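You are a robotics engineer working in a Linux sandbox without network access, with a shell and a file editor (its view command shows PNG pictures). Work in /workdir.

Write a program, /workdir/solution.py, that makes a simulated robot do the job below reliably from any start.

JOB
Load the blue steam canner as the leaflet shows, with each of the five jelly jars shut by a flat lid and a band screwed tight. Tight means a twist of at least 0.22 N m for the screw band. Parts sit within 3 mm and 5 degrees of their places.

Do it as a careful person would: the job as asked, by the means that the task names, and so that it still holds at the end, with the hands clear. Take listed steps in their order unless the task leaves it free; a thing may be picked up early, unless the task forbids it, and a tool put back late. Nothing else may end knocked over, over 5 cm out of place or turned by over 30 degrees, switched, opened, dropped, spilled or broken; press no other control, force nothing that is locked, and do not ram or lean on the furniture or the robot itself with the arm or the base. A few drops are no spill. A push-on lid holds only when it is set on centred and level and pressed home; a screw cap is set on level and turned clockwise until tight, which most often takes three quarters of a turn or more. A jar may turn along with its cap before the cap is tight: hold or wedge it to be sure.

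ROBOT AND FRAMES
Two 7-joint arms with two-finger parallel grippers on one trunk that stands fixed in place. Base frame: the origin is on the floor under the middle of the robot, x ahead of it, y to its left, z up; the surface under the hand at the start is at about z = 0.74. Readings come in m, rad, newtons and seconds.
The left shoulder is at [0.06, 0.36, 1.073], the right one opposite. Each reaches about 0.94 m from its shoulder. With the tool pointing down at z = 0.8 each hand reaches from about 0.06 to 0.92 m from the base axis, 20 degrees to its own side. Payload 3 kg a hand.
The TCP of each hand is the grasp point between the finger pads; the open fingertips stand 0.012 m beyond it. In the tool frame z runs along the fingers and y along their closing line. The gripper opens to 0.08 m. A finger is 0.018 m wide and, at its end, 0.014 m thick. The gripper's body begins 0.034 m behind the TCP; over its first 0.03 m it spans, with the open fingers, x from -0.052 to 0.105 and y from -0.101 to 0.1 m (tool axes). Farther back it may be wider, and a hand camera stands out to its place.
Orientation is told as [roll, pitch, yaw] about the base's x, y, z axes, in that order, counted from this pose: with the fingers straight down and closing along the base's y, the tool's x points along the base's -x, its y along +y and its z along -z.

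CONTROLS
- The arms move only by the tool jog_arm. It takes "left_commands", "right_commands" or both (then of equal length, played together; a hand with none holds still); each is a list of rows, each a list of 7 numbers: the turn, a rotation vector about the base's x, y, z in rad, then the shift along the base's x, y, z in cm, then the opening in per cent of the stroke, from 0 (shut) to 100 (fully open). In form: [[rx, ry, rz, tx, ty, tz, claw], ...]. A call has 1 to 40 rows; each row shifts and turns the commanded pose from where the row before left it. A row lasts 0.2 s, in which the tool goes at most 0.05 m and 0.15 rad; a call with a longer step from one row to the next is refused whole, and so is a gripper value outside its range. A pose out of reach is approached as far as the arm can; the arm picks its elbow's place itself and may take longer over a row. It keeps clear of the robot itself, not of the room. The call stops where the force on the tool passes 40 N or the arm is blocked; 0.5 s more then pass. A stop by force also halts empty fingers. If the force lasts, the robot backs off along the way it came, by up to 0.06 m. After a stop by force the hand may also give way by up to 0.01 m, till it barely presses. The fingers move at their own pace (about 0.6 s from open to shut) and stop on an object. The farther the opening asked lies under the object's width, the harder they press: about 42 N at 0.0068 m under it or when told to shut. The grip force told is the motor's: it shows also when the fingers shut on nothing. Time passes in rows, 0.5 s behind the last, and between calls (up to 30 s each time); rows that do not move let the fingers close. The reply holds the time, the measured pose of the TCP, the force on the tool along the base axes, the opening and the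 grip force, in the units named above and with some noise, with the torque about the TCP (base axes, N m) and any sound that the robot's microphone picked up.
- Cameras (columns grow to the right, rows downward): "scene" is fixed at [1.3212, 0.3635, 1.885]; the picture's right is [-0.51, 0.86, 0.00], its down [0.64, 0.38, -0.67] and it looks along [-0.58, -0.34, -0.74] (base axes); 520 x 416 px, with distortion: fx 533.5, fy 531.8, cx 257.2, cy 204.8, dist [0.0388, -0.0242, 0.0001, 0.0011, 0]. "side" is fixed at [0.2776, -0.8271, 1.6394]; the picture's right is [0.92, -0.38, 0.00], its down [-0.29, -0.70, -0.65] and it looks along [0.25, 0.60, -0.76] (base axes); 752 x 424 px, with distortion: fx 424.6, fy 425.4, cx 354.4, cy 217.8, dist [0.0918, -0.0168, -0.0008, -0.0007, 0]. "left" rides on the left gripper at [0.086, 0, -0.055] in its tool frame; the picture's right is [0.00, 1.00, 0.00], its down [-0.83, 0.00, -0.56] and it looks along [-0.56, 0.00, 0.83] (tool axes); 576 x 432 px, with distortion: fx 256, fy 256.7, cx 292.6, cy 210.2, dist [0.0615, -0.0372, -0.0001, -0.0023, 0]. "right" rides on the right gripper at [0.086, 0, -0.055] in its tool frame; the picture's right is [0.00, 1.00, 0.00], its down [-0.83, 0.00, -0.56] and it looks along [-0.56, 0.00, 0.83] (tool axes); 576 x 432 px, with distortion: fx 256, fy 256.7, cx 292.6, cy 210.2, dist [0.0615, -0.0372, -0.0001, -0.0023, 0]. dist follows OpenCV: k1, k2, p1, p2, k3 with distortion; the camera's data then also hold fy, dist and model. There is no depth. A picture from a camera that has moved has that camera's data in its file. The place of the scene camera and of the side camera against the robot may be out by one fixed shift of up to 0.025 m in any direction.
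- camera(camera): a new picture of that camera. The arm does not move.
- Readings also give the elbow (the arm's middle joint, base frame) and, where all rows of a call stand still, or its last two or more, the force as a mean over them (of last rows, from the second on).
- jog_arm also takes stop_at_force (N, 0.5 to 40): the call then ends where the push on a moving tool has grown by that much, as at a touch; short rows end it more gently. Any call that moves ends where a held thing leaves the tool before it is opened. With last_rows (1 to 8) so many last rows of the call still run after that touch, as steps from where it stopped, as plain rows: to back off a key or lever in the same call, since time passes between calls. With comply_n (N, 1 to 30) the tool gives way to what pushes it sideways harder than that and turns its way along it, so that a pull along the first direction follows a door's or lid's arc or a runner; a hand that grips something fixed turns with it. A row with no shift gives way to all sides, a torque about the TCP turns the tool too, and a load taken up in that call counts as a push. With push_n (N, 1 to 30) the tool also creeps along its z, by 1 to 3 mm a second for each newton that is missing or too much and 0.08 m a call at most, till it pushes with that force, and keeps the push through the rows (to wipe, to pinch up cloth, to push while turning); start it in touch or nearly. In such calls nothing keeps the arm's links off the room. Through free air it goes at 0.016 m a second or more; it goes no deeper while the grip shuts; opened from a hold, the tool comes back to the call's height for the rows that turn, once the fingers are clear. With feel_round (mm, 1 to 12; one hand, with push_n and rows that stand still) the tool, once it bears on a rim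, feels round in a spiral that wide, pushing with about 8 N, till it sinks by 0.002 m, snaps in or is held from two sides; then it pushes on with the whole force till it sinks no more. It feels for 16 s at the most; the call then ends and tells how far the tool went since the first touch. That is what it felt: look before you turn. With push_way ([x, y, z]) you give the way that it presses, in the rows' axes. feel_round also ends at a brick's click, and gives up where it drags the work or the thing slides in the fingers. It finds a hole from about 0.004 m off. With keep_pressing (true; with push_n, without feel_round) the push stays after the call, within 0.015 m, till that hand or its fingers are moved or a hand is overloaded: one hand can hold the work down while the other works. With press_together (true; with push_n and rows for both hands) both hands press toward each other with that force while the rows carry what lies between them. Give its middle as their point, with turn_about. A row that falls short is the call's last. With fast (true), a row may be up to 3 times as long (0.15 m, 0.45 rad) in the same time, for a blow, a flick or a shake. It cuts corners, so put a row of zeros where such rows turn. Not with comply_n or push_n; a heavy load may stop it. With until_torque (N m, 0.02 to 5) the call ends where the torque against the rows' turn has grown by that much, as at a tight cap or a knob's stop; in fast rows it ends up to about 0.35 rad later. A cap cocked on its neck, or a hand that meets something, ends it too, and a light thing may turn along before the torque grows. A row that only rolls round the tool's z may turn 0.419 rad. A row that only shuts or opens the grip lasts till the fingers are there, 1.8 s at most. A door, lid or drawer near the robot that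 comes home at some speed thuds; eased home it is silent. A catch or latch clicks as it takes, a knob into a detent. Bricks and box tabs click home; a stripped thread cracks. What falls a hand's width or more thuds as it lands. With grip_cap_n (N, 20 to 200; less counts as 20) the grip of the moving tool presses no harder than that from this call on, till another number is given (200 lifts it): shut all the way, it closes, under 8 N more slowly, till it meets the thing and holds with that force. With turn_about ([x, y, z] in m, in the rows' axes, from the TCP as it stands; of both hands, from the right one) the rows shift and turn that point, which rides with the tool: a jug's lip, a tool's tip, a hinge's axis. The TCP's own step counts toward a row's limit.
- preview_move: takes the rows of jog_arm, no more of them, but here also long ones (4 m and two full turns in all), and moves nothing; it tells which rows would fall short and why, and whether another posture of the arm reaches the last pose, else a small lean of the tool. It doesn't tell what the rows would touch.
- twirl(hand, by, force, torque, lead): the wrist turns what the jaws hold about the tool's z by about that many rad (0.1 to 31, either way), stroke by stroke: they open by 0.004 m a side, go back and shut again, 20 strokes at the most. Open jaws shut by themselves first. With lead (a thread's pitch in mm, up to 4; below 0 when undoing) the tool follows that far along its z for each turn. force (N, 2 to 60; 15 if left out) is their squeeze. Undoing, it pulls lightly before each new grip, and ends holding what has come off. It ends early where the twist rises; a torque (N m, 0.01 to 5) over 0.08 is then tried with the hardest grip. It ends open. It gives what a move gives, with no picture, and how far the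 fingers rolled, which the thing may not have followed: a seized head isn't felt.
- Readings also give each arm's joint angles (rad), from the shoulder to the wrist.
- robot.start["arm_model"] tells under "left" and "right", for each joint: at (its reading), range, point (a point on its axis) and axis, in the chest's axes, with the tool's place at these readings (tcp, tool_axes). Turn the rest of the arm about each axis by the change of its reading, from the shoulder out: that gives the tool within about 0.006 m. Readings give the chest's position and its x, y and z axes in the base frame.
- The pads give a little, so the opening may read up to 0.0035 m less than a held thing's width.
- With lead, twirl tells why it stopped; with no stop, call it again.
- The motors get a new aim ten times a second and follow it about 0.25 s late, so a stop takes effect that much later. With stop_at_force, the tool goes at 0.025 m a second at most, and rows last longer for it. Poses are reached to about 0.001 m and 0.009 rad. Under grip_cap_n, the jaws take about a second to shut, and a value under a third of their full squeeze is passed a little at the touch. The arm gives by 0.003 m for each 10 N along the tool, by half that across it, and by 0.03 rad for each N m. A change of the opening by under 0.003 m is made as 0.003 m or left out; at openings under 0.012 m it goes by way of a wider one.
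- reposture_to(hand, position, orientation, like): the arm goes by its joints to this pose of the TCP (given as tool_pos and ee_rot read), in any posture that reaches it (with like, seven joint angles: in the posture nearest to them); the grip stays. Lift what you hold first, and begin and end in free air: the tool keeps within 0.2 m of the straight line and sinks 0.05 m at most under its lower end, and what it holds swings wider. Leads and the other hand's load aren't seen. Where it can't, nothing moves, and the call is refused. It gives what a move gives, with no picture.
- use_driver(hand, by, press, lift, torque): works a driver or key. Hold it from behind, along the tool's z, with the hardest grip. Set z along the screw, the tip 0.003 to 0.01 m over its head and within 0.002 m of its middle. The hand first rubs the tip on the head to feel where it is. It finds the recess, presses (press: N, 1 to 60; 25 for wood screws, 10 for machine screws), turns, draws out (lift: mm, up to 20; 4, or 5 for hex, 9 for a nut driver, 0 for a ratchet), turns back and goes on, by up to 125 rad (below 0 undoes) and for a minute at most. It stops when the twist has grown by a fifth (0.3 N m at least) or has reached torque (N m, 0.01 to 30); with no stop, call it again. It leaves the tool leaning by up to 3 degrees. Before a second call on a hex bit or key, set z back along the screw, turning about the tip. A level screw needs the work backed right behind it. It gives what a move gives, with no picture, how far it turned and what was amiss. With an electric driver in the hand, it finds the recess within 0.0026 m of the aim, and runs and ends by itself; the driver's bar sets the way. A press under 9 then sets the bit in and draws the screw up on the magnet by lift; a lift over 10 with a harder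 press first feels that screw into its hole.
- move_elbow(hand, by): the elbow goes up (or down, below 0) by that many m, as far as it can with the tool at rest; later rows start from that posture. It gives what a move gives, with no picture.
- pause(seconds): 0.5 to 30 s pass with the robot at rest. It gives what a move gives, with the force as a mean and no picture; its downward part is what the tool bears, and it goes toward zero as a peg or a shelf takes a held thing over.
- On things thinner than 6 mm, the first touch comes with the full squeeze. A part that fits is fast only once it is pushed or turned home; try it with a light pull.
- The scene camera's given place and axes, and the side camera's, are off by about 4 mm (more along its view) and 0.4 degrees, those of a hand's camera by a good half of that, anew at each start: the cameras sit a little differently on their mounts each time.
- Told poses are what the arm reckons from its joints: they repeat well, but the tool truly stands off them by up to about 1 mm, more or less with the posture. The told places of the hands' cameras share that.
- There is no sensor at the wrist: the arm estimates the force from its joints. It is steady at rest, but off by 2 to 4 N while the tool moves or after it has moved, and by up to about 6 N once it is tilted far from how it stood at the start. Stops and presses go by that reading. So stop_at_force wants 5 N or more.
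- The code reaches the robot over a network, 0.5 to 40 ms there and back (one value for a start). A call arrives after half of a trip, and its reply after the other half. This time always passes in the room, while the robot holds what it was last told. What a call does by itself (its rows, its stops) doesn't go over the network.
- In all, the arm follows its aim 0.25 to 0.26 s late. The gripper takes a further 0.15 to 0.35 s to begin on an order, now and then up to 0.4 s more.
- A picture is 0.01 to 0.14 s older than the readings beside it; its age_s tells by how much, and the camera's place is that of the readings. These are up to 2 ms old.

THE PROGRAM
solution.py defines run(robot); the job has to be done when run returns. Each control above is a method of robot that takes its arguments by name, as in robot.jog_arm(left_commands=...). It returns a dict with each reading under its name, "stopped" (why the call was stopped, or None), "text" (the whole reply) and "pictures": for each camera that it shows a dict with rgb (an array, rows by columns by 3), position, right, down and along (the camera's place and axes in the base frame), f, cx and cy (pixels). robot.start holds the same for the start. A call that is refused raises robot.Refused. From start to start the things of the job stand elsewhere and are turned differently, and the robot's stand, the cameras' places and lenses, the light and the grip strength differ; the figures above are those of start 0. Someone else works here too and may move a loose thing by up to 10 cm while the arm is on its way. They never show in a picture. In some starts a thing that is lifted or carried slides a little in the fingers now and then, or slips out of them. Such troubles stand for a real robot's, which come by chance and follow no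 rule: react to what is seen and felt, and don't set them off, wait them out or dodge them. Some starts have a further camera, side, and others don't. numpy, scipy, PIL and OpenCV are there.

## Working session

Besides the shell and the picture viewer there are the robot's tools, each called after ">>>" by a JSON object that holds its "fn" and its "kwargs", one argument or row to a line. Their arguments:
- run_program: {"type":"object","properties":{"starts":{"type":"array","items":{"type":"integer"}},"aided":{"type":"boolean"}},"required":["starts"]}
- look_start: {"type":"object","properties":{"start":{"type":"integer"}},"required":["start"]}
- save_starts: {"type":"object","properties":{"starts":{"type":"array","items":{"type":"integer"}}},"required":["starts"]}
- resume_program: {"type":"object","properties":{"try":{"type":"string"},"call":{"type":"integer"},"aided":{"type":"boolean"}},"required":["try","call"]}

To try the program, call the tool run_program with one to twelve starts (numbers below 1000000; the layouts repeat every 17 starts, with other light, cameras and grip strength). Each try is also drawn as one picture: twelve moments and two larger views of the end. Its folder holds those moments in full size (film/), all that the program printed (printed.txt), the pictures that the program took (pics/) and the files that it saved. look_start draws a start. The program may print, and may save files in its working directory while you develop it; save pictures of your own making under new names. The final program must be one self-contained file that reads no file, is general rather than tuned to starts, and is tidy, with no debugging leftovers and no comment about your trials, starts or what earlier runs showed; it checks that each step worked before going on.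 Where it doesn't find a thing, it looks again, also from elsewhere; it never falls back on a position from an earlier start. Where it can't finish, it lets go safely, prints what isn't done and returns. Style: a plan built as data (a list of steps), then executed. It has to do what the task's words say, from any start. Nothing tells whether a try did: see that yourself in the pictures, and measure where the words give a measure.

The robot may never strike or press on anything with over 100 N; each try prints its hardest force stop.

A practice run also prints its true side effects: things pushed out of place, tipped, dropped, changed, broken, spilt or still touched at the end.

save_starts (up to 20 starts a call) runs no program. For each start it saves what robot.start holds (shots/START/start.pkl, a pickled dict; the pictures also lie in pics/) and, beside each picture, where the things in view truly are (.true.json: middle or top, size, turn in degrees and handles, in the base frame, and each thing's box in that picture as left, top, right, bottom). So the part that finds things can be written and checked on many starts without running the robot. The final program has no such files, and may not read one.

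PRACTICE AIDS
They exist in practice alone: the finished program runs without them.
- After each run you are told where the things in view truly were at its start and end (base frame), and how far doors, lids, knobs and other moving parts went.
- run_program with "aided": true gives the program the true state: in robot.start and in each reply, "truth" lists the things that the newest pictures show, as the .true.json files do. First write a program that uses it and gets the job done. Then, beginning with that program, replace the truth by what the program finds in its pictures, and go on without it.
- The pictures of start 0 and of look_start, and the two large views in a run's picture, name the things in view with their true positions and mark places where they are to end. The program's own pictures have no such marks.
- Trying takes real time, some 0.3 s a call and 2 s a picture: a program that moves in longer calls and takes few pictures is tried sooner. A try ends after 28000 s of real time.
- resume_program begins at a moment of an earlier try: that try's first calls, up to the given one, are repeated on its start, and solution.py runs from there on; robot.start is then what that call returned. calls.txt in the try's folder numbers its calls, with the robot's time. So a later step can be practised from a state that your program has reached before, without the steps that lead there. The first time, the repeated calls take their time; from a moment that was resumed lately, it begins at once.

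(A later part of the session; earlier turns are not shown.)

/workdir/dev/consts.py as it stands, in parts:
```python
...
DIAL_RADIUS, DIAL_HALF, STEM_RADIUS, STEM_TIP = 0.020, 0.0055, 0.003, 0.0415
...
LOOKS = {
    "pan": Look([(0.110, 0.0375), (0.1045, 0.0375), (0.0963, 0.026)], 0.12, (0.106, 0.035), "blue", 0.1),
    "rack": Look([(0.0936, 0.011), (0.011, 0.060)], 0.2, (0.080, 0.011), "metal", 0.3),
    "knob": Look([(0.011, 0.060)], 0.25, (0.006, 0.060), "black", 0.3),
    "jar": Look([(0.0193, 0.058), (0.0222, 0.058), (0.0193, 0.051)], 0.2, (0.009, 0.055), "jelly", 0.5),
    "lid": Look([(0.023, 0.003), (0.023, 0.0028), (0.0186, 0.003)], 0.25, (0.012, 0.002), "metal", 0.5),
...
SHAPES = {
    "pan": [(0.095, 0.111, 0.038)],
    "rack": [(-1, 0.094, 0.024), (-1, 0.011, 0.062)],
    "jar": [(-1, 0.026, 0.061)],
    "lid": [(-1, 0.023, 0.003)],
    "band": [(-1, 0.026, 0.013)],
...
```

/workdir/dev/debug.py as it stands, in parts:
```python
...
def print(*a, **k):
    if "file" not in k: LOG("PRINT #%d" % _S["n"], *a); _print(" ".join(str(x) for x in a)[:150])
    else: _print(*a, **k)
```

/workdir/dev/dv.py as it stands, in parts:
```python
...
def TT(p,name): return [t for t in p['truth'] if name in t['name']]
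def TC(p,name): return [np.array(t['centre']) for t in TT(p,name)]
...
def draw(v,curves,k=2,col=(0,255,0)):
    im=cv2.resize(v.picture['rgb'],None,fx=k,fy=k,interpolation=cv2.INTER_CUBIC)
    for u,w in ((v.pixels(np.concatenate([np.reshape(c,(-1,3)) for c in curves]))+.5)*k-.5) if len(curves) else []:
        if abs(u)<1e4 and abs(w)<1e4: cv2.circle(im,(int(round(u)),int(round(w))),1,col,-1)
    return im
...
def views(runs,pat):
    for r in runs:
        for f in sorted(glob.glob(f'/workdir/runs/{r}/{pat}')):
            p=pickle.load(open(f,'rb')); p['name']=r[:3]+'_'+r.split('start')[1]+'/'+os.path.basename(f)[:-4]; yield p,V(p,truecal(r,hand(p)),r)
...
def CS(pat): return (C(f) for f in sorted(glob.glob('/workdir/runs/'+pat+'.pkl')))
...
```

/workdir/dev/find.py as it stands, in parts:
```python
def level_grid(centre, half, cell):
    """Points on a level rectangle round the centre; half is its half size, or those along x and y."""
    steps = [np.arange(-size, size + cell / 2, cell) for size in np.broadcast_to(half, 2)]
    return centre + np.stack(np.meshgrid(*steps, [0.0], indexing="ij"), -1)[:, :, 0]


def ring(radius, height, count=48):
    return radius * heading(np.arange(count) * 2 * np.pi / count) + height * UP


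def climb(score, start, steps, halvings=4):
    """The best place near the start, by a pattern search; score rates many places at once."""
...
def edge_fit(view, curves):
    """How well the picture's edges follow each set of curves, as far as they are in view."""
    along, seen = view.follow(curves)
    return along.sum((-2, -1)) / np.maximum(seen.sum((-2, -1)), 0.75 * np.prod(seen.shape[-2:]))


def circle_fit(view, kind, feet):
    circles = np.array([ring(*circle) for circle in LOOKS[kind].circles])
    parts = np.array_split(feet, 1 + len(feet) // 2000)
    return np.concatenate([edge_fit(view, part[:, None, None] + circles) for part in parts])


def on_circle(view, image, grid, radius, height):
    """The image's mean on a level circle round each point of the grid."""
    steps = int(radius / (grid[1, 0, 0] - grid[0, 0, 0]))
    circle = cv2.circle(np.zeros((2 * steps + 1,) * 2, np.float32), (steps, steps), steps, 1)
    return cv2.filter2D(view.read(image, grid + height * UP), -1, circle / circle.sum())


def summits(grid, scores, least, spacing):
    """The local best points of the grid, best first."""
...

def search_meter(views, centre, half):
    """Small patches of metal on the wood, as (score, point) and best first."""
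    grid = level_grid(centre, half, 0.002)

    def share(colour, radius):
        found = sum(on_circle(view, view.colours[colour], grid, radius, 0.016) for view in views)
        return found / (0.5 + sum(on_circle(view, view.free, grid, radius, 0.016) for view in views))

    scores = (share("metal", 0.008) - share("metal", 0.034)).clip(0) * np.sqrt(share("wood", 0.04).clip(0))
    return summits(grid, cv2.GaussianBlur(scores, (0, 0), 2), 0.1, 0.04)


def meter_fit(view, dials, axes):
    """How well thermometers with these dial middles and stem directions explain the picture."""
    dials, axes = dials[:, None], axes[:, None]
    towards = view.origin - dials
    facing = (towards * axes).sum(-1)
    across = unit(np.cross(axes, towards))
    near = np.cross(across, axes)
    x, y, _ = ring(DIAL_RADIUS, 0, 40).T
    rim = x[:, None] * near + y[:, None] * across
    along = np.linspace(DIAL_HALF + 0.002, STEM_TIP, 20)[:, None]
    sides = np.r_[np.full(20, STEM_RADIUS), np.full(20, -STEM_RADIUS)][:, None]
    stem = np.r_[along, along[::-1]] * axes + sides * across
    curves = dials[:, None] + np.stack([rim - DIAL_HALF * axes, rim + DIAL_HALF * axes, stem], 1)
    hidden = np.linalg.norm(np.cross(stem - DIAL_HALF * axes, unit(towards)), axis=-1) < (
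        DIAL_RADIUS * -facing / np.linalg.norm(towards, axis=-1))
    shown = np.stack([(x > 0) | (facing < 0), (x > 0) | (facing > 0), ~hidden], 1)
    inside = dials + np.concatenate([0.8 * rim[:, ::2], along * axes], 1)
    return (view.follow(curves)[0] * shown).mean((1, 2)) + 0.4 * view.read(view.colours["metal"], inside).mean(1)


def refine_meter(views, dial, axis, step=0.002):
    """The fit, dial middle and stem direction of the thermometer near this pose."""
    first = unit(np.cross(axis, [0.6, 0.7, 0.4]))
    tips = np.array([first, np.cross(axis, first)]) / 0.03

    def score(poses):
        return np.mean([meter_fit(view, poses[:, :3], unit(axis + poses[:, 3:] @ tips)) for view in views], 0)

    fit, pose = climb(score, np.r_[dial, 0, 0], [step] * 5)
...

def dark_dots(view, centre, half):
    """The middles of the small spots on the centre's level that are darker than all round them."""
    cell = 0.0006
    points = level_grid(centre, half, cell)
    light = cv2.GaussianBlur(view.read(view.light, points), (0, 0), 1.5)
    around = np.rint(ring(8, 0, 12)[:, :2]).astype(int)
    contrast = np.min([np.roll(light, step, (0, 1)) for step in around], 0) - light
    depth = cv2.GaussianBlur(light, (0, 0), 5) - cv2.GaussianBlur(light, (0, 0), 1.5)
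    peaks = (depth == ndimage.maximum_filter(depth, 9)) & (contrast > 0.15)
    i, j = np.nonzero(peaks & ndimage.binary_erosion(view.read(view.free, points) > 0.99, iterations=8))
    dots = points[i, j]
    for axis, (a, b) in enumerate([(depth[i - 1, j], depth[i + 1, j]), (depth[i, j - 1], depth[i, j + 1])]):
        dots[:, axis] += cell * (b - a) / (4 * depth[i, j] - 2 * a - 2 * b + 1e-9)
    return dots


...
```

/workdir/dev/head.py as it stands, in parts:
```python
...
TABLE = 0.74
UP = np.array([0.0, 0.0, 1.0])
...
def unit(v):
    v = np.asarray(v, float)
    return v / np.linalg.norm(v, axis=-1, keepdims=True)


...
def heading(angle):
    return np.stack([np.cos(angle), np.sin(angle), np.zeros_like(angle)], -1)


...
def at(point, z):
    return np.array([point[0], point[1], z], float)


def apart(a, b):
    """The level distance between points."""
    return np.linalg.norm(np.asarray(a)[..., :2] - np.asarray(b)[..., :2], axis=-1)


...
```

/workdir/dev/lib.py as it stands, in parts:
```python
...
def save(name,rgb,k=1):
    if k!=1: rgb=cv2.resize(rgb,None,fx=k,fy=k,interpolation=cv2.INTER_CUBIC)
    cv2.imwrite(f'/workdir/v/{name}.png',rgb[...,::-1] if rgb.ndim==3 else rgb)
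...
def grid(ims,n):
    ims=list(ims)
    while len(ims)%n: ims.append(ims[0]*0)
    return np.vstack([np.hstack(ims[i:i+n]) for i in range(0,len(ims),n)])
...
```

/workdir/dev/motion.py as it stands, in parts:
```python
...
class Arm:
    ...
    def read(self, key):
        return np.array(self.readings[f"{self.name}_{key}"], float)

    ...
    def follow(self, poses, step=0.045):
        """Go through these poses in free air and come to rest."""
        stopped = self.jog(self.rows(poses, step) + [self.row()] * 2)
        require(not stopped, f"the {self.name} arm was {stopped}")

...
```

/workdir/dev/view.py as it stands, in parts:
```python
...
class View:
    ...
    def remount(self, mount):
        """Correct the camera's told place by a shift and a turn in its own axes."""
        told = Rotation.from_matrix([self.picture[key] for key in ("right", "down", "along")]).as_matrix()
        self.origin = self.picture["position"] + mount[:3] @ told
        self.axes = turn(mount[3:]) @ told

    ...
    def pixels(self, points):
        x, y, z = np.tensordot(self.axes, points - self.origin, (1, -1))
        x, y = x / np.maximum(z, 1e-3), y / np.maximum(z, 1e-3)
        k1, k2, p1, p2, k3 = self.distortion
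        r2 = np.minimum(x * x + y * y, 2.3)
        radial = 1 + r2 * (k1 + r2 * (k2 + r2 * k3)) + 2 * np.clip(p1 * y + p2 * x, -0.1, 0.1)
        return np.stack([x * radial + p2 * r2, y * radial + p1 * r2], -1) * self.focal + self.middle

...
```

View /workdir/v/a.png

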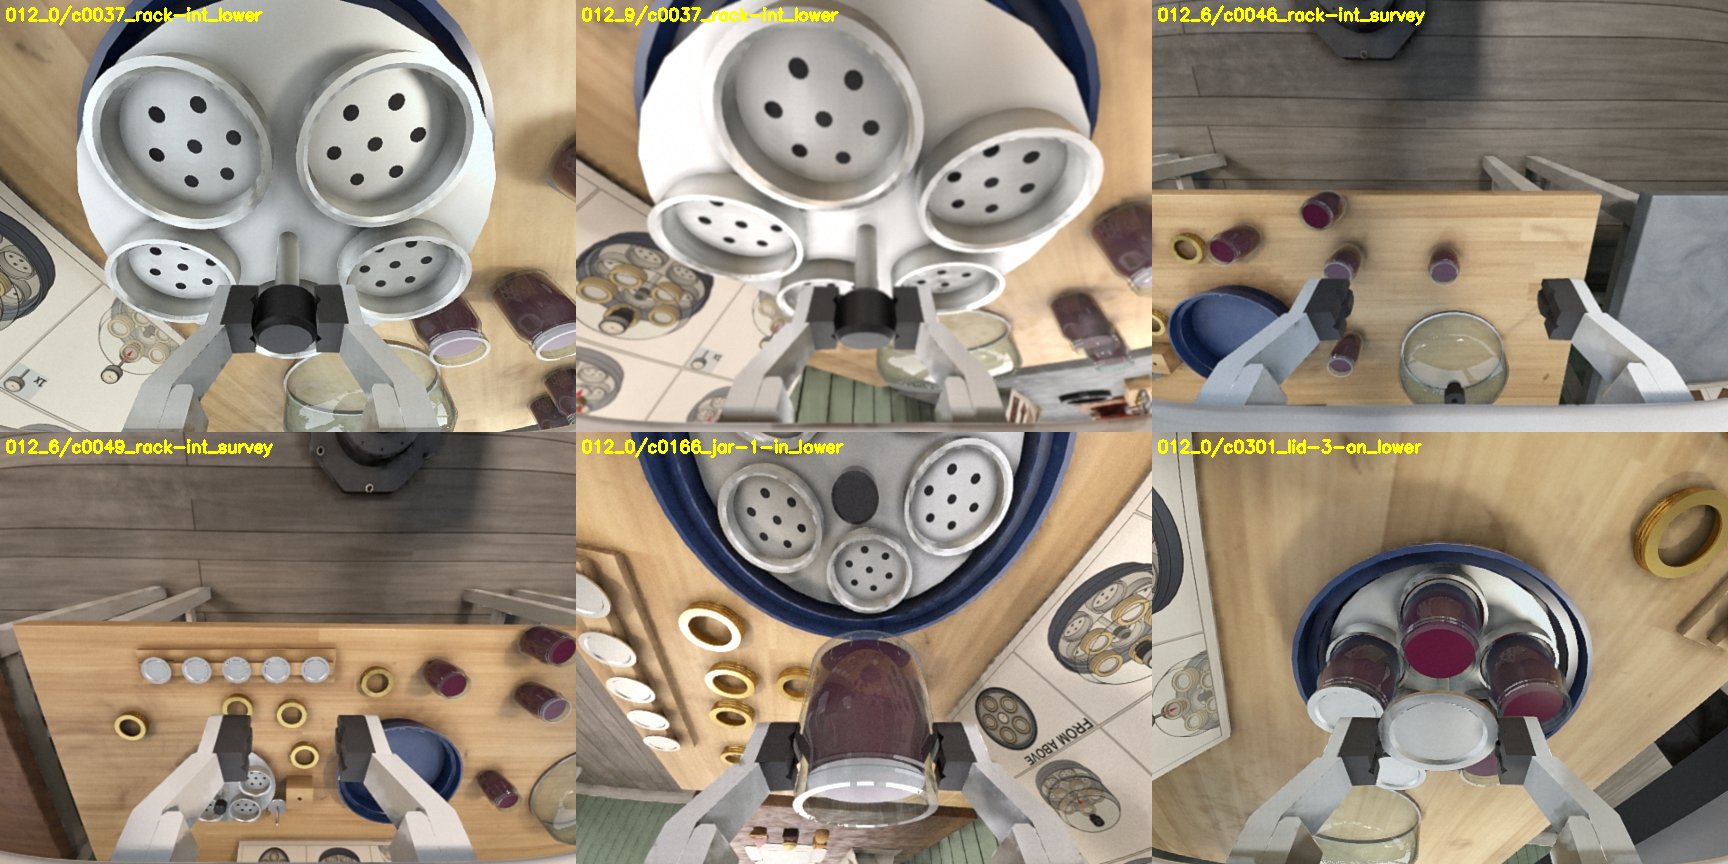

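```bash
cd /workdir/dev; ./lg 012_start0 400 434 | cut -c1-170; awk '{d=$2-p; p=$2; if (d>6) printf "%s:%.0f ", $1, d}' ../runs/012_start0/calls.txt; echo; python3 - <<'E'
import sys; sys.path.insert(0,'/workdir/dev')
from dv import *
for p,v in CS('012_start0/c00[0-2]*'): print(p['name'][6:],p['state']['clock'],p['state']['left_joint angles'],p['state']['right_joint angles'])
E
ls ../runs/012_start0/film
```

```text
 779.6 #418 serve [right jar 0.7850] -> 1 
 793.6 #419 choose [right [[ 0.3983 -0.4483 0.7685] [ 0.628 -0.1951 0.822 ]] 0.0580 0.0000] -> [A(1.36,-0.00) A(1.78,-0.00)] 
 797.4 #421 locate lid [ 0.3991 -0.4482 0.758 ] moved [0.7 0.1 0. ] fit 0.55 err [ 0.1 -0.2 0. ] tilt 0
 799.1 #423 locate lid [ 0.3993 -0.4477 0.758 ] moved [0.2 0.5 0. ] fit 0.53 err [0.3 0.3 0. ] tilt 0
 804.3 #427 grasp [right lid [ 0.3993 -0.4477 0.7685] 0.0440] -> at [ 0.3994 -0.4476 0.7679] w 0.0439 true [0.4, -0.448] z0.758 yaw -92 tilt 0
 807.6 #429 right {} [ 0.485 -0.3526 0.8945] yaw 1.51 F [-0.7 -1.2 -0.1] T [-0.02 0.04 0.1 ] w 0.0043 stopped in row 8 (right hand): the held thing left the tool; the com
 807.6 SOUND ['heard: thud']
 807.6 PRINT #429 lid 3 on its jar: the right arm was stopped in row 8 (right hand): the held thing left the tool; the commanded pose is now the measured one
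 818.8 PRINT #434 Not done: lid 3 on its jar, lid 4 on its jar, lid 5 on its jar, band 1 on its jar, band 1 tight, band 2 on its jar, band 2 tight, band 3 on its jar, ban
16:19 59:17 96:18 126:6 156:16 327:14 374:12 419:14 
c0003_find-the_survey 4.8 [0.159, -0.138, 0.003, 2.217, 0.044, 1.316, 0.15] [-0.068, -0.55, -0.093, 2.662, -0.056, 1.028, -0.119]
c0006_find-the_survey 10.0 [0.005, -0.552, -0.162, 2.662, -0.099, 1.033, -0.087] [0.066, -0.14, 0.093, 2.217, 0.054, 1.318, 0.136]
c0008_find-the_survey 12.7 [0.005, -0.552, -0.162, 2.66, -0.099, 1.031, -0.086] [0.134, -0.428, 0.155, 2.503, 0.126, 1.269, 0.218]
c0010_find-the_survey 16.0 [0.005, -0.552, -0.162, 2.66, -0.099, 1.031, -0.086] [-0.089, 0.031, -0.112, 2.04, -0.016, 1.164, -0.195]
c0013_find-the_survey 22.9 [0.382, 0.033, 0.431, 2.04, 0.14, 1.21, 0.761] [-0.084, -0.545, -0.079, 2.66, -0.045, 1.031, -0.124]
c0015_find-the_survey 26.2 [0.129, 0.079, 0.18, 1.979, 0.014, 1.18, 0.3] [-0.084, -0.546, -0.079, 2.66, -0.045, 1.031, -0.126]
c0018_check-th_calibrate_camera 49.3 [-0.075, -0.55, -0.087, 2.662, -0.052, 1.03, -0.124] [-0.187, 0.431, -0.087, 2.005, 0.058, 0.71, 1.175]
c0020_check-th_calibrate_camera 54.1 [-0.075, -0.55, -0.087, 2.662, -0.052, 1.03, -0.124] [-0.456, 0.435, 0.188, 2.011, -0.117, 0.703, -0.707]
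c0022_check-th_calibrate_camera 59.0 [-0.075, -0.55, -0.087, 2.662, -0.052, 1.03, -0.124] [-0.77, 0.494, 0.517, 1.995, -0.349, 0.742, -2.56]
c0024_rack-int_sight_pan 63.4 [-0.073, -0.55, -0.087, 2.662, -0.052, 1.03, -0.124] [-0.234, 0.358, 0.646, 2.049, -0.295, 0.826, -1.388]
c0026_rack-int_sight_pan 67.7 [-0.075, -0.55, -0.087, 2.662, -0.052, 1.03, -0.124] [0.003, 0.312, 0.394, 2.056, -0.164, 0.803, 0.127]
c0028_rack-int_approach 71.9 [-0.075, -0.55, -0.087, 2.662, -0.052, 1.03, -0.124] [-0.485, 0.417, 0.227, 1.993, -0.136, 0.75, -0.696]
00_0s.png
01_26s.png
02_72s.png
03_111s.png
04_151s.png
05_190s.png
06_253s.png
07_316s.png
08_401s.png
09_551s.png
10_679s.png
11_819s.png
```

```bash
cd /workdir/dev; cat > t15.py <<'E'
from dv import *
ims=[]
for r in ('011_start28','011_start17','011_start18'):
    for p,v in list(views([r],'p*survey*'))[:6]+list(views([r],'p*thermo*')):
        c=TC(next(views([r],'p*thermo*'))[0],'therm')[0]; u,w=v.pixels(c).astype(int); h=int(12/np.linalg.norm(c-v.origin))
        im=cv2.copyMakeBorder(v.picture['rgb'],999,999,999,999,0); ims.append(cv2.resize(im[w+999-h:w+999+h,u+999-h:u+999+h],(190,190),interpolation=cv2.INTER_CUBIC))
save('a',grid(ims,9))
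E
python3 t15.py
```

```text
(no output)
```

View /workdir/v/a.png

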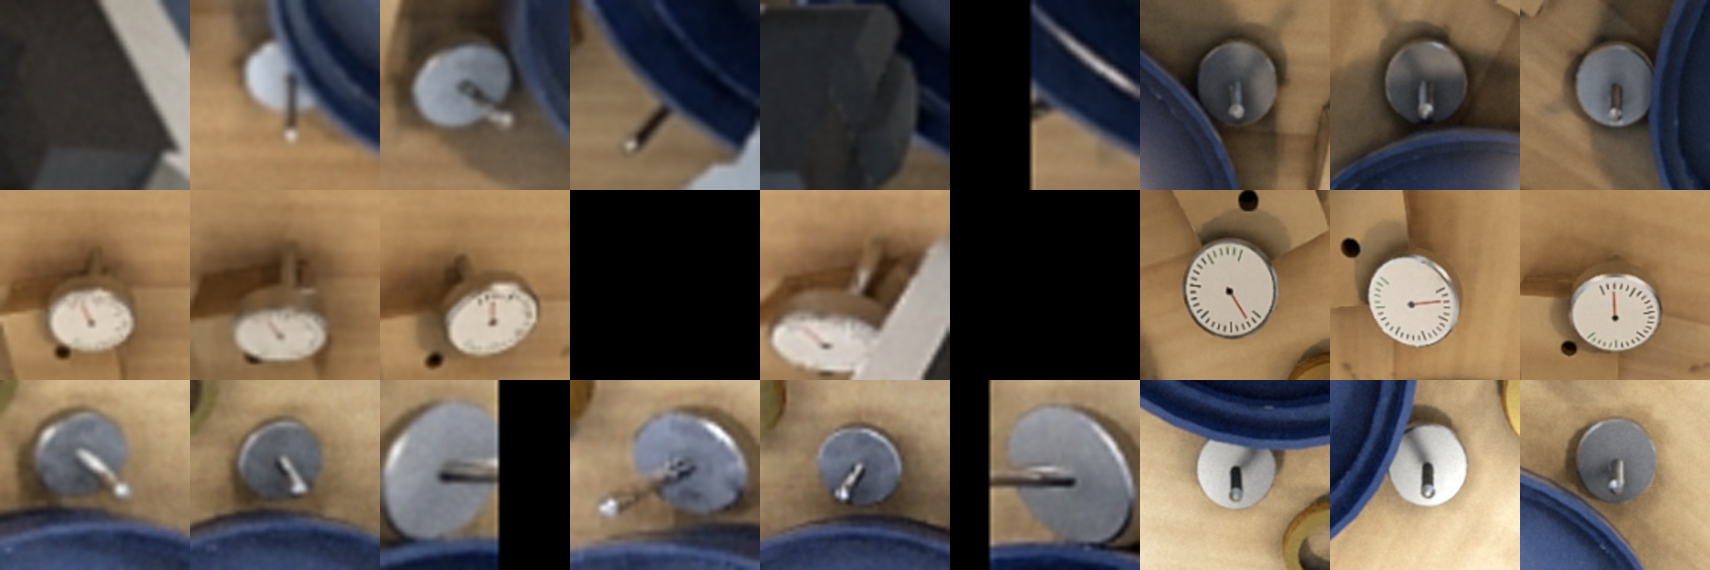

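```bash
cd /workdir/dev; python3 - <<'E'
s=open('find.py').read()
a=s.index('def search_meter'); b=s.index('def dark_dots')
s=s[:a]+'''def search_meter(views, centre, half):
    """Small patches of metal on the wood that show in two views or more, as (score, point) and best first."""
    grid, scores = level_grid(centre, half, 0.002), []
    for view in views:
        core, around, wood = (on_circle(view, view.colours[colour], grid, radius, 0.016)
                              for colour, radius in (("metal", 0.008), ("metal", 0.034), ("wood", 0.04)))
        scores.append(cv2.GaussianBlur((core - around).clip(0) * np.sqrt(wood.clip(0)), (0, 0), 2))
    return summits(grid, np.sqrt(np.sort(scores, 0)[-2:].prod(0)), 0.1, 0.04)


def meter_fit(view, dials, stems, colour=0.0):
    """How well thermometers with these dial middles and stem directions explain the picture."""
    dials, stems = dials[:, None], np.broadcast_to(stems, dials.shape)[:, None]
    towards = view.origin - dials
    facing = (towards * stems).sum(-1)
    across = unit(np.cross(stems, towards))
    near = np.cross(across, stems)
    x, y, _ = ring(DIAL_RADIUS, 0, 40).T
    rim = x[:, None] * near + y[:, None] * across
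    along = np.linspace(DIAL_HALF + 0.002, STEM_TIP, 20)[:, None]
    sides = np.r_[np.full(20, STEM_RADIUS), np.full(20, -STEM_RADIUS)][:, None]
    stem = np.r_[along, along[::-1]] * stems + sides * across
    curves = dials[:, None] + np.stack([rim - DIAL_HALF * stems, rim + DIAL_HALF * stems, stem], 1)
    hidden = np.linalg.norm(np.cross(stem - DIAL_HALF * stems, unit(towards)), axis=-1) < (
        DIAL_RADIUS * -facing / np.linalg.norm(towards, axis=-1))
    shown = np.stack([(x > 0) | (facing < 0), (x > 0) | (facing > 0), ~hidden], 1)
    inside = dials + np.concatenate([0.8 * rim[:, ::2], along * stems], 1)
    return (view.follow(curves)[0] * shown).mean((1, 2)) + colour * view.read(view.colours["metal"], inside).mean(1)


def refine_meter(views, dial, stem, step=0.002):
    """The fit, dial middle and stem direction of the thermometer near this pose."""
    first = unit(np.cross(stem, [0.6, 0.7, 0.4]))
    tips = np.array([first, np.cross(stem, first)]) / 0.03

    def score(poses):
        return np.mean([meter_fit(view, poses[:, :3], unit(stem + poses[:, 3:] @ tips)) for view in views], 0)

    fit, pose = climb(score, np.r_[dial, 0, 0], [step] * 5)
    return fit, pose[:3], unit(stem + pose[3:] @ tips)


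def find_meter(views, near):
    """The thermometer near a point, tried in each way that it can rest: on its face, lying or leaning."""
    rests = [(DIAL_HALF, UP), (STEM_TIP, -UP)]
    for height, tilt, step in ((0.0205, 1.13, 20), (0.040, 0.26, 60)):
        rests += [(height, np.sin(tilt) * heading(way) - np.cos(tilt) * UP) for way in np.radians(range(0, 360, step))]
    tries = []
    for height, stem in rests:
        dials = level_grid(at(near, TABLE + height), 0.03, 0.002).reshape(-1, 3)
        fits = sum(meter_fit(view, dials, stem, colour=0.2) for view in views)
        tries.append((fits.max(), dials[fits.argmax()], stem))
    tries.sort(key=lambda one: -one[0])
    return max((refine_meter(views, dial, stem) for _, dial, stem in tries[:6]), key=lambda one: one[0])


def locate(view, kind, near, half):
    """The foot of the thing that stands within half of a point and on its level, or None."""
    look, feet = LOOKS[kind], level_grid(near, half, 0.001).reshape(-1, 3)
    best = feet[np.argsort(-circle_fit(view, kind, feet))[:3]]
    fit, foot = max((climb(lambda some: circle_fit(view, kind, some), foot, [0.0005, 0.0005, 0]) for foot in best),
                    key=lambda one: one[0])
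    probe = foot + ring(*look.probe)
    coloured = view.read(view.colours[look.colour], probe).sum() >= look.share * view.read(view.free, probe).sum()
    return foot if fit > look.fit and coloured else None


def slide_of(view, kind, foot):
    """How far a held thing hangs below this foot; zero unless the picture clearly tells otherwise."""
    slides = np.arange(-0.003, 0.014, 0.0002)
    fits = circle_fit(view, kind, foot - np.outer(slides, UP))
    return slides[fits.argmax()] if fits.max() > fits[abs(slides) < 0.0015].max() + 0.04 else 0.0


'''+s[b:]
open('find.py','w').write(s)
E
cat > t10.py <<'E'
from dv import *
import time
cv2.setNumThreads(1)
for r in R11[int(sys.argv[1])::2]:
    PV=list(views([r],'p*survey*')); p=PV[0][0]; vs=[v for _,v in PV]
    for v in vs: v.remount(np.zeros(6))
    pan=at(TC(p,'pan')[0],.74); T=TT(next(views([r],'p*thermo*'))[0],'therm')[0]
    M=[f for f in search_meter(vs,pan,(.32,.66)) if min(apart(f[1],t) for t in TC(p,'sealing'))>.03 and apart(f[1],TC(p,'dome')[0])>.11 and apart(f[1],TC(p,'rack')[0])>.1 and apart(f[1],pan)>.11]
    F=lambda L:' '.join(f'{f:.2f}'+(f'*{apart(c,T["centre"])*1e3:.0f}' if apart(c,T['centre'])<.03 else f'@{(c-pan)[0]*100:.0f},{(c-pan)[1]*100:.0f}') for f,c in L[:4])
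    PV=list(views([r],'p*thermo*')); t=time.time(); c=np.array(T['centre'])+[.005,.005,0]; f,d,a=find_meter([v for _,v in PV],c); t=time.time()-t
    g=find_meter([v for _,v in PV],c+[.07,.0,0])[0]
    print(r[4:],F(M),f'| fit {f:.2f} (off {g:.2f}) err',((d+.018*a-T['centre'])*1e3).round(1),'tilt',np.degrees(np.arccos(-a[2])).round(1),T['tilt'],f'z {d[2]:.4f} {t:.1f}s')
E
export OMP_NUM_THREADS=1; python3 t10.py 0 > o0 2>&1 & python3 t10.py 1 > o1 2>&1; wait; cat o0 o1
python3 - <<'E'
from dv import *
ims=[]
for p,v in list(CS('012_start0/c0129*'))+list(CS('012_start0/c0175*'))+list(CS('012_start0/c0194*'))+list(CS('012_start0/c0301*')):
    c=at(TC(p,'dome')[0],.74) if TC(p,'dome') else np.array([.65,.179,.74])
    ims.append(draw(v,[c+ring(r,h,60) for _,r,h in SHAPES['dome']],k=1.5))
save('a',grid(ims,2))
E
```

```text
start17 0.88*20 0.71@-32,-19 0.54@19,-64 0.54@18,-16 | fit 0.18 (off 0.09) err [ 4.   5.2 -5.8] tilt 13.4 15 z 0.7748 3.5s
start20 0.98*9 0.57@-18,17 0.51@19,6 0.48@-11,66 | fit 0.29 (off 0.11) err [ 0.3 -0.  -0.8] tilt 65.2 65 z 0.7587 2.9s
start30 0.67*10 0.50@-4,32 0.48@25,19 0.45@22,-21 | fit 0.25 (off 0.11) err [ 0.1  0.9 -3.9] tilt 64.9 65 z 0.7557 3.1s
start22 0.99*16 0.63@19,44 0.56@6,25 0.50@21,10 | fit 0.31 (off 0.10) err [ 0.3 -0.7 -1.3] tilt 176.7 180 z 0.7437 3.8s
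start28 0.71*11 0.49@17,16 0.47@-30,9 0.46@17,-22 | fit 0.36 (off 0.12) err [ 0.1 -0.  -1.8] tilt 178.6 180 z 0.7433 4.2s
start32 0.99*4 0.56@24,17 0.46@22,-22 0.44@-11,66 | fit 0.42 (off 0.13) err [-1.  0. -4.] tilt 179.3 180 z 0.7410 3.2s
start19 0.97*13 0.57@22,16 0.53@17,-22 0.49@6,31 | fit 0.26 (off 0.14) err [-0.4  0.1 -1.3] tilt 66.2 65 z 0.7580 4.0s
start21 0.97*10 0.53@14,20 0.49@-28,11 0.46@16,-20 | fit 0.26 (off 0.13) err [0.5 5.  0.5] tilt 65.3 65 z 0.7600 4.2s
start18 0.88*9 0.51@21,-20 0.51@-5,34 0.47@20,19 | fit 0.31 (off 0.09) err [-0.5 -0.3 -4.5] tilt 178.3 180 z 0.7405 3.2s
start23 0.63*7 0.58@-32,6 0.48@20,10 0.38@21,-28 | fit 0.21 (off 0.07) err [-2.2 -2.2 -2.6] tilt 172.6 163 z 0.7475 3.9s
start31 0.90*8 0.66@-32,-5 0.66@-32,-45 0.65@-32,13 | fit 0.25 (off 0.12) err [ 1.5  0.5 -2.8] tilt 177.6 180 z 0.7423 2.6s
start26 0.99*7 0.69@-32,-13 0.69@-32,-21 0.69@-32,18 | fit 0.32 (off 0.11) err [ 1.   0.9 -2. ] tilt 178.3 180 z 0.7430 3.8s
```

View /workdir/v/a.png

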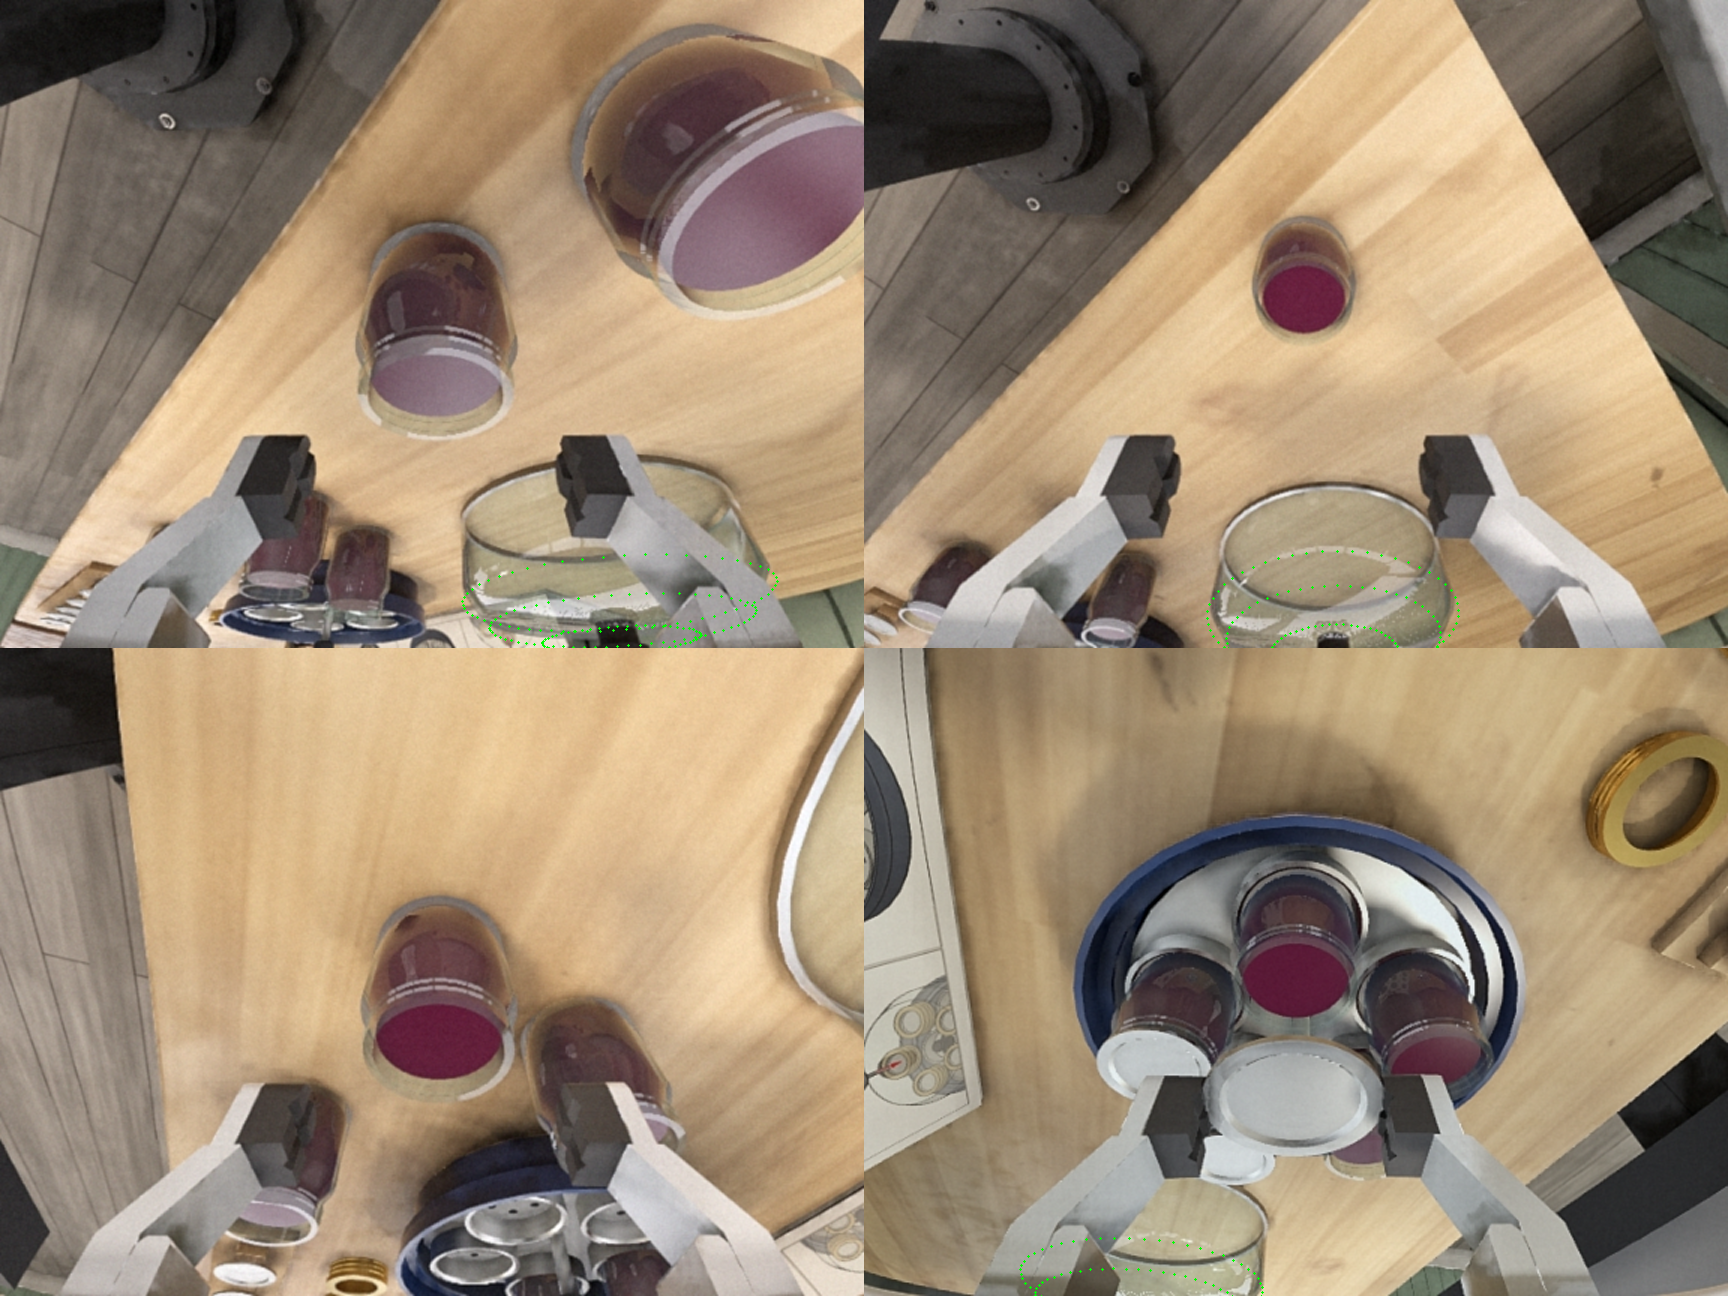

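```bash
cd /workdir/dev; cat > t16.py <<'E'
from dv import *
rs=np.arange(.016,.0225,.0005); hs=np.arange(-.002,.0161,.001); S=0;n=0; ims=[]
for r in ('011_start22','011_start28','011_start32','011_start18','011_start26'):
    PV=list(views([r],'p*thermo*')); c=at(TC(PV[0][0],'therm')[0],.7455)
    f,d=climb(lambda q:sum(meter_fit(v,q,UP) for _,v in PV),c,[.0005,.0005,0])
    for p,v in PV:
        S=S+np.array([[edge_fit(v,(at(d,.74)+ring(r,h))[None]) for r in rs] for h in hs]); n+=1
    for p,v in list(views([r],'p*_stem.*'))+list(views([r],'p*_dial.*')):
        t=TT(p,'therm')[0]; c=np.array(t['centre']); u,w=v.pixels(c).astype(int); ims.append(cv2.resize(cv2.copyMakeBorder(v.picture['rgb'],99,99,99,99,0)[w+19:w+179,u+19:u+179],None,fx=2,fy=2,interpolation=cv2.INTER_CUBIC))
print('   ',' '.join('%4.1f'%(r*1e3) for r in rs))
for h,row in zip(hs,S/n): print('%3d'%round(h*1e3),' '.join('%4d'%(x*100) for x in row))
save('a',grid(ims,5))
E
python3 t16.py
```

```text
    16.0 16.5 17.0 17.5 18.0 18.5 19.0 19.5 20.0 20.5 21.0 21.5 22.0
 -2    3    5    6    8   11   13   15   18   19   19   18   20   22
 -1    2    4    6    8   11   14   17   20   21   20   19   20   22
  0    2    4    6    8   10   14   18   21   23   22   20   20   23
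  1    1    3    6    7   10   14   18   22   24   24   22   22   24
  2    1    3    5    8   10   15   19   23   26   26   23   23   23
  3    1    3    5    8   10   15   20   25   28   28   25   23   22
  4    1    2    5    8   10   15   22   27   31   30   27   23   20
  5    0    2    5    7   11   16   23   30   34   33   27   21   18
  6    0    2    4    7   11   17   25   34   37   34   27   19   15
  7    0    1    3    6   11   18   28   38   40   34   25   17   12
  8    0    1    2    5   11   20   31   41   42   34   23   14   10
  9    0    1    2    5   12   23   35   43   42   32   20   12    9
 10    0    1    2    6   14   27   37   42   40   29   17   11   10
 11    0    1    3    8   18   31   38   38   35   26   16   12   11
 12    0    1    4   11   22   33   36   33   30   24   16   13   14
 13    1    3    7   15   26   33   32   28   24   22   17   15   16
 14    2    5   11   19   27   30   28   24   21   20   18   17   18
 15    3    8   15   22   26   26   23   20   19   20   20   19   19
 16    6   12   18   22   23   22   19   18   18   19   21   20   20
```

View /workdir/v/a.png

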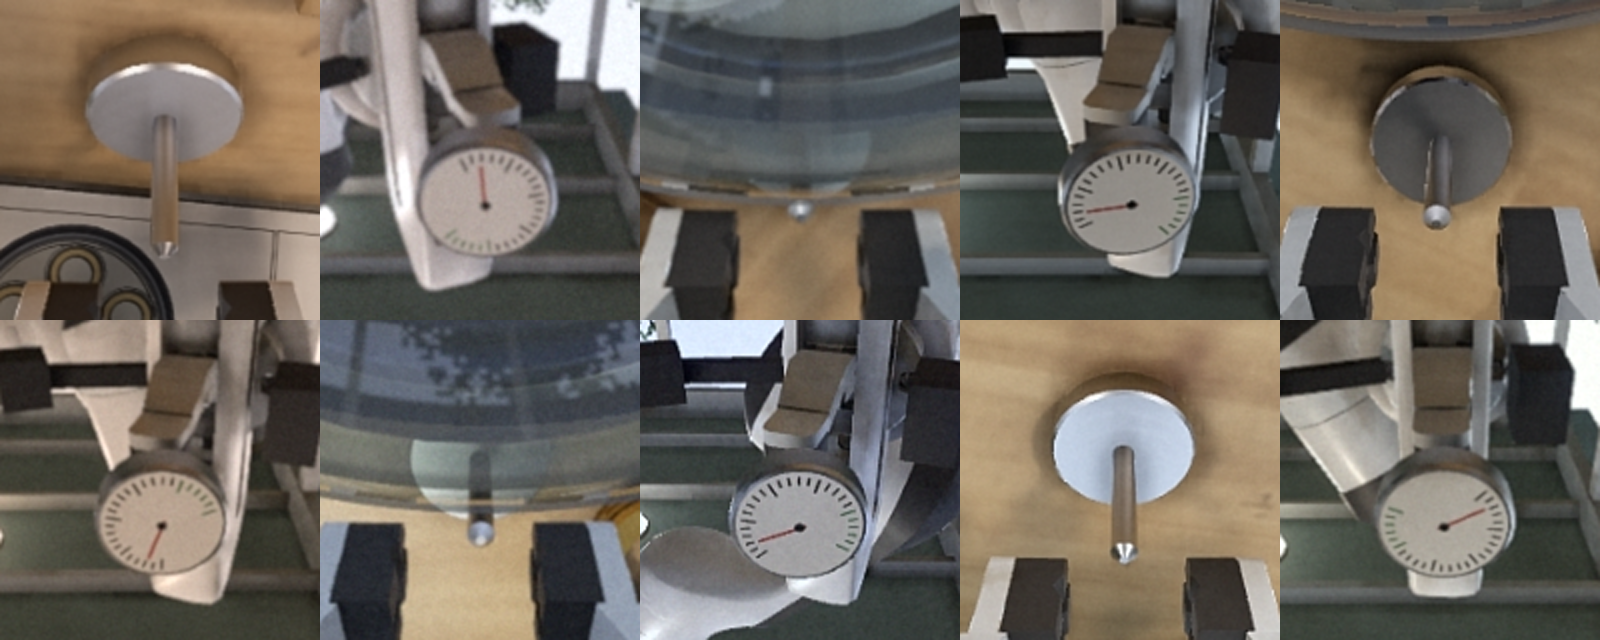

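```bash
cd /workdir/dev; sed -i 's/^DIAL_RADIUS, DIAL_HALF, STEM_RADIUS, STEM_TIP = .*/DIAL_RADIUS, DIAL_HALF, STEM_RADIUS, STEM_TIP = 0.0196, 0.005, 0.003, 0.042/' consts.py
cat >> dv.py <<'E'
def meter_curves(d,a):
    u=unit(np.cross(a,[.6,.7,.4])); w=np.cross(a,u); x,y,_=ring(DIAL_RADIUS,0,30).T; rim=x[:,None]*u+y[:,None]*w
    return [d+rim-DIAL_HALF*a,d+rim+DIAL_HALF*a,d+np.linspace(0,STEM_TIP,10)[:,None]*a]
def meter_crop(v,d,a,h=50,k=4):
    im=cv2.copyMakeBorder(draw(v,meter_curves(d,a),k),999,999,999,999,0); u,w=(v.pixels(d+.01*a)*k).astype(int).clip(-500,2500)+999; return im[w-h*k:w+h*k,u-h*k:u+h*k]
E
cat > t17.py <<'E'
from dv import *
ims=[]
for r in ('011_start17','011_start21','011_start30'):
    PV=list(views([r],'p*thermo*')); T=TT(PV[0][0],'therm')[0]; f,d,a=find_meter([v for _,v in PV],np.array(T['centre'])); print(f,d,a,T['centre'],T['yaw'],d+.0185*a)
    ims+=[meter_crop(v,d,a) for _,v in PV]
save('a',grid(ims,3))
E
python3 t17.py
```

```text
0.20437187369545876 [ 0.666   -0.3275   0.77775] [-0.17995683  0.22255939 -0.9581664 ] [0.662, -0.328, 0.763] 0.0 [ 0.6626708  -0.32338265  0.76002392]
0.26033289878078664 [0.4375 0.0185 0.756 ] [ 0.88329561  0.12682027 -0.45133745] [0.454, 0.021, 0.752] 163.0 [0.45384097 0.02084617 0.74765026]
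0.2454565271379775 [ 0.781   -0.154    0.75875] [-0.77823752 -0.44161607 -0.44645448] [0.767, -0.163, 0.752] 3.0 [ 0.76660261 -0.1621699   0.75049059]
```

View /workdir/v/a.png

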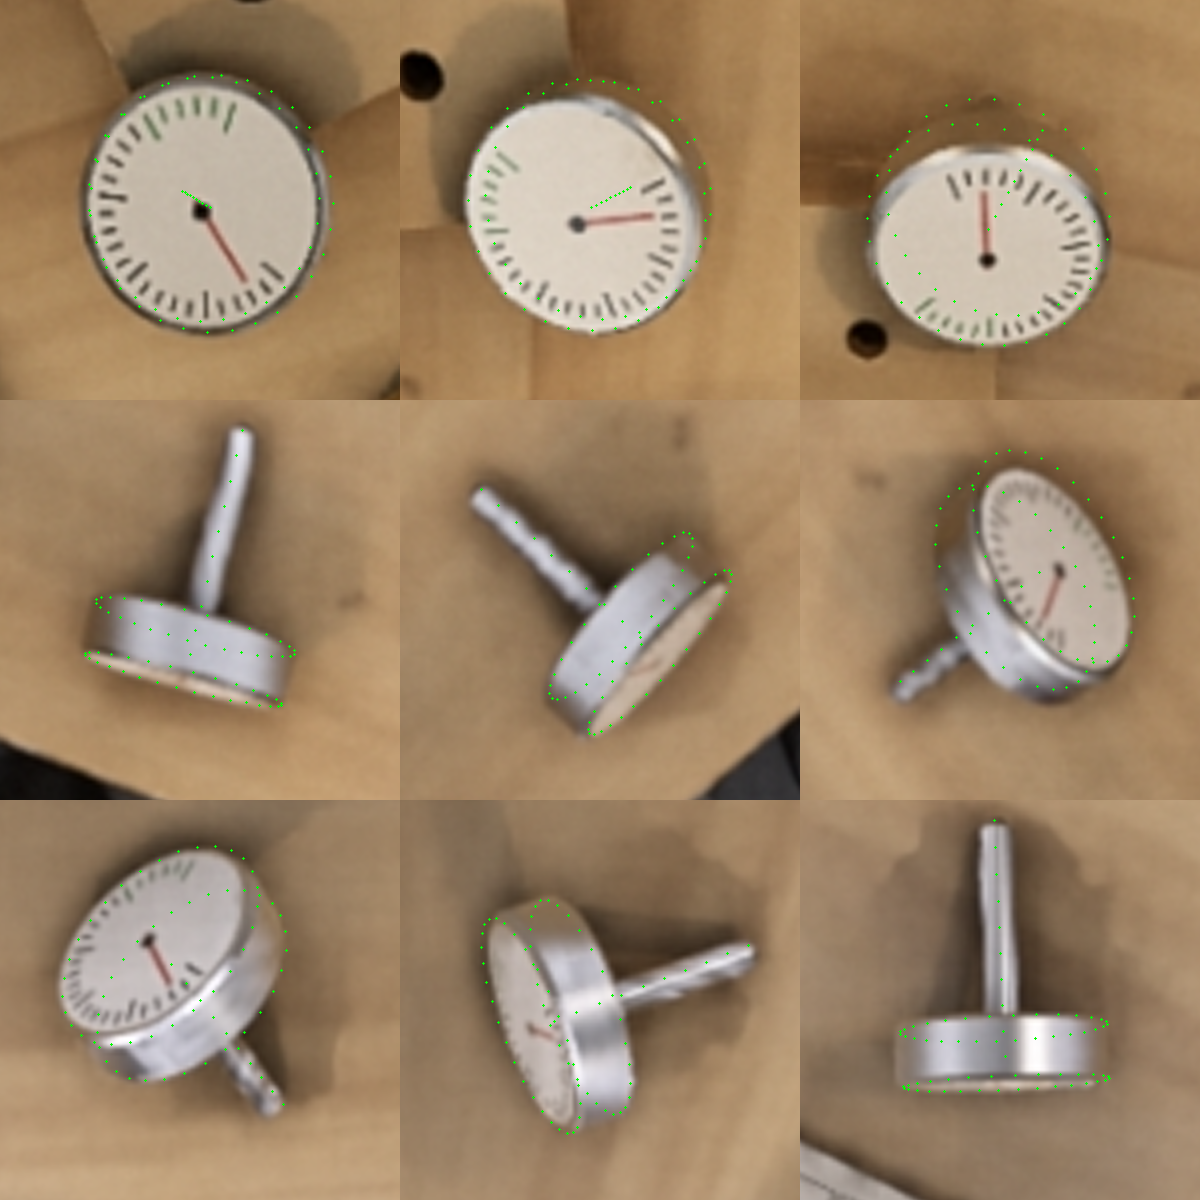

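```bash
cd /workdir/dev; python3 - <<'E'
s=open('find.py').read()
a=s.index('def refine_meter'); b=s.index('def locate')
s=s[:a]+'''def rest_height(stems):
    """The height of the dial's middle where a thermometer rests on the table."""
    down = -stems[..., 2]
    level = np.sqrt((1 - down ** 2).clip(0))
    return TABLE + np.maximum(DIAL_RADIUS * level + DIAL_HALF * abs(down), STEM_TIP * down)


def refine_meter(views, dial, stem, resting):
    """The fit, dial middle and stem direction of the thermometer near this pose."""
    first = unit(np.cross(stem, [0.6, 0.7, 0.4]))
    tips = np.array([first, np.cross(stem, first)]) / 0.03

    def unpack(poses):
        stems = unit(stem + poses[:, 3:] @ tips)
        return np.c_[poses[:, :2], rest_height(stems) if resting else poses[:, 2]], stems

    fit, pose = climb(lambda poses: np.mean([meter_fit(view, *unpack(poses)) for view in views], 0),
                      np.r_[dial, 0, 0], [0.002, 0.002, 0 if resting else 0.002, 0.002, 0.002])
    return fit, *(part[0] for part in unpack(pose[None]))


def find_meter(views, near):
    """The thermometer near a point, tried in each way that it can rest: on its face, lying or leaning."""
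    stems, tries = [UP], []
    for tilt, step in ((1.13, 20), (0.26, 45)):
        stems += [np.sin(tilt) * heading(way) - np.cos(tilt) * UP for way in np.radians(range(0, 360, step))]
    for stem in stems:
        dials = level_grid(at(near, rest_height(stem)), 0.03, 0.002).reshape(-1, 3)
        fits = sum(meter_fit(view, dials, stem, colour=0.2) for view in views)
        tries.append((fits.max(), dials[fits.argmax()], stem))
    tries.sort(key=lambda one: -one[0])
    return max((refine_meter(views, dial, stem, True) for _, dial, stem in tries[:8]), key=lambda one: one[0])


'''+s[b:]
s=s.replace("np.stack([rim - DIAL_HALF * stems, rim + DIAL_HALF * stems, stem], 1)","np.stack([0.975 * rim - DIAL_HALF * stems, rim + DIAL_HALF * stems, stem], 1)")
open('find.py','w').write(s)
E
sed -i 's/d+.018\*a/d+.0185*a/; s/print(r\[4:\],F(M),/print(r[4:],/' t10.py
export OMP_NUM_THREADS=1; python3 t10.py 0 > o0 2>&1 & python3 t10.py 1 > o1 2>&1; wait; cat o0 o1
```

```text
start17 | fit 0.22 (off 0.09) err [-0.4 -0.4 -0.3] tilt 14.7 15 z 0.7806 3.0s
start20 | fit 0.31 (off 0.10) err [ 0.8 -0.1 -0.3] tilt 63.9 65 z 0.7598 2.7s
start30 | fit 0.25 (off 0.10) err [-0.7  0.7 -0.5] tilt 63.4 65 z 0.7598 2.6s
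start22 | fit 0.30 (off 0.09) err [-0.2 -0.5  0.7] tilt 179.3 180 z 0.7452 2.6s
start28 | fit 0.34 (off 0.09) err [ 0.  -0.3  1. ] tilt 178.5 180 z 0.7455 2.6s
start32 | fit 0.40 (off 0.13) err [-0.9 -0.1  0.7] tilt 179.5 180 z 0.7452 2.4s
start19 | fit 0.28 (off 0.14) err [-0.2 -0.4  0.1] tilt 65.0 65 z 0.7599 2.6s
start21 | fit 0.27 (off 0.13) err [ 1.1  0.1 -0.2] tilt 64.2 65 z 0.7598 2.6s
start18 | fit 0.30 (off 0.14) err [-0.2 -0.2  0.7] tilt 179.3 180 z 0.7452 2.5s
start23 | fit 0.30 (off 0.09) err [-0.3  0.1  0.1] tilt 163.6 163 z 0.7503 2.5s
start31 | fit 0.25 (off 0.12) err [ 0.6 -0.6  1.4] tilt 177.3 180 z 0.7459 2.4s
start26 | fit 0.32 (off 0.04) err [0.6 0.9 0.7] tilt 179.5 180 z 0.7452 2.1s
```

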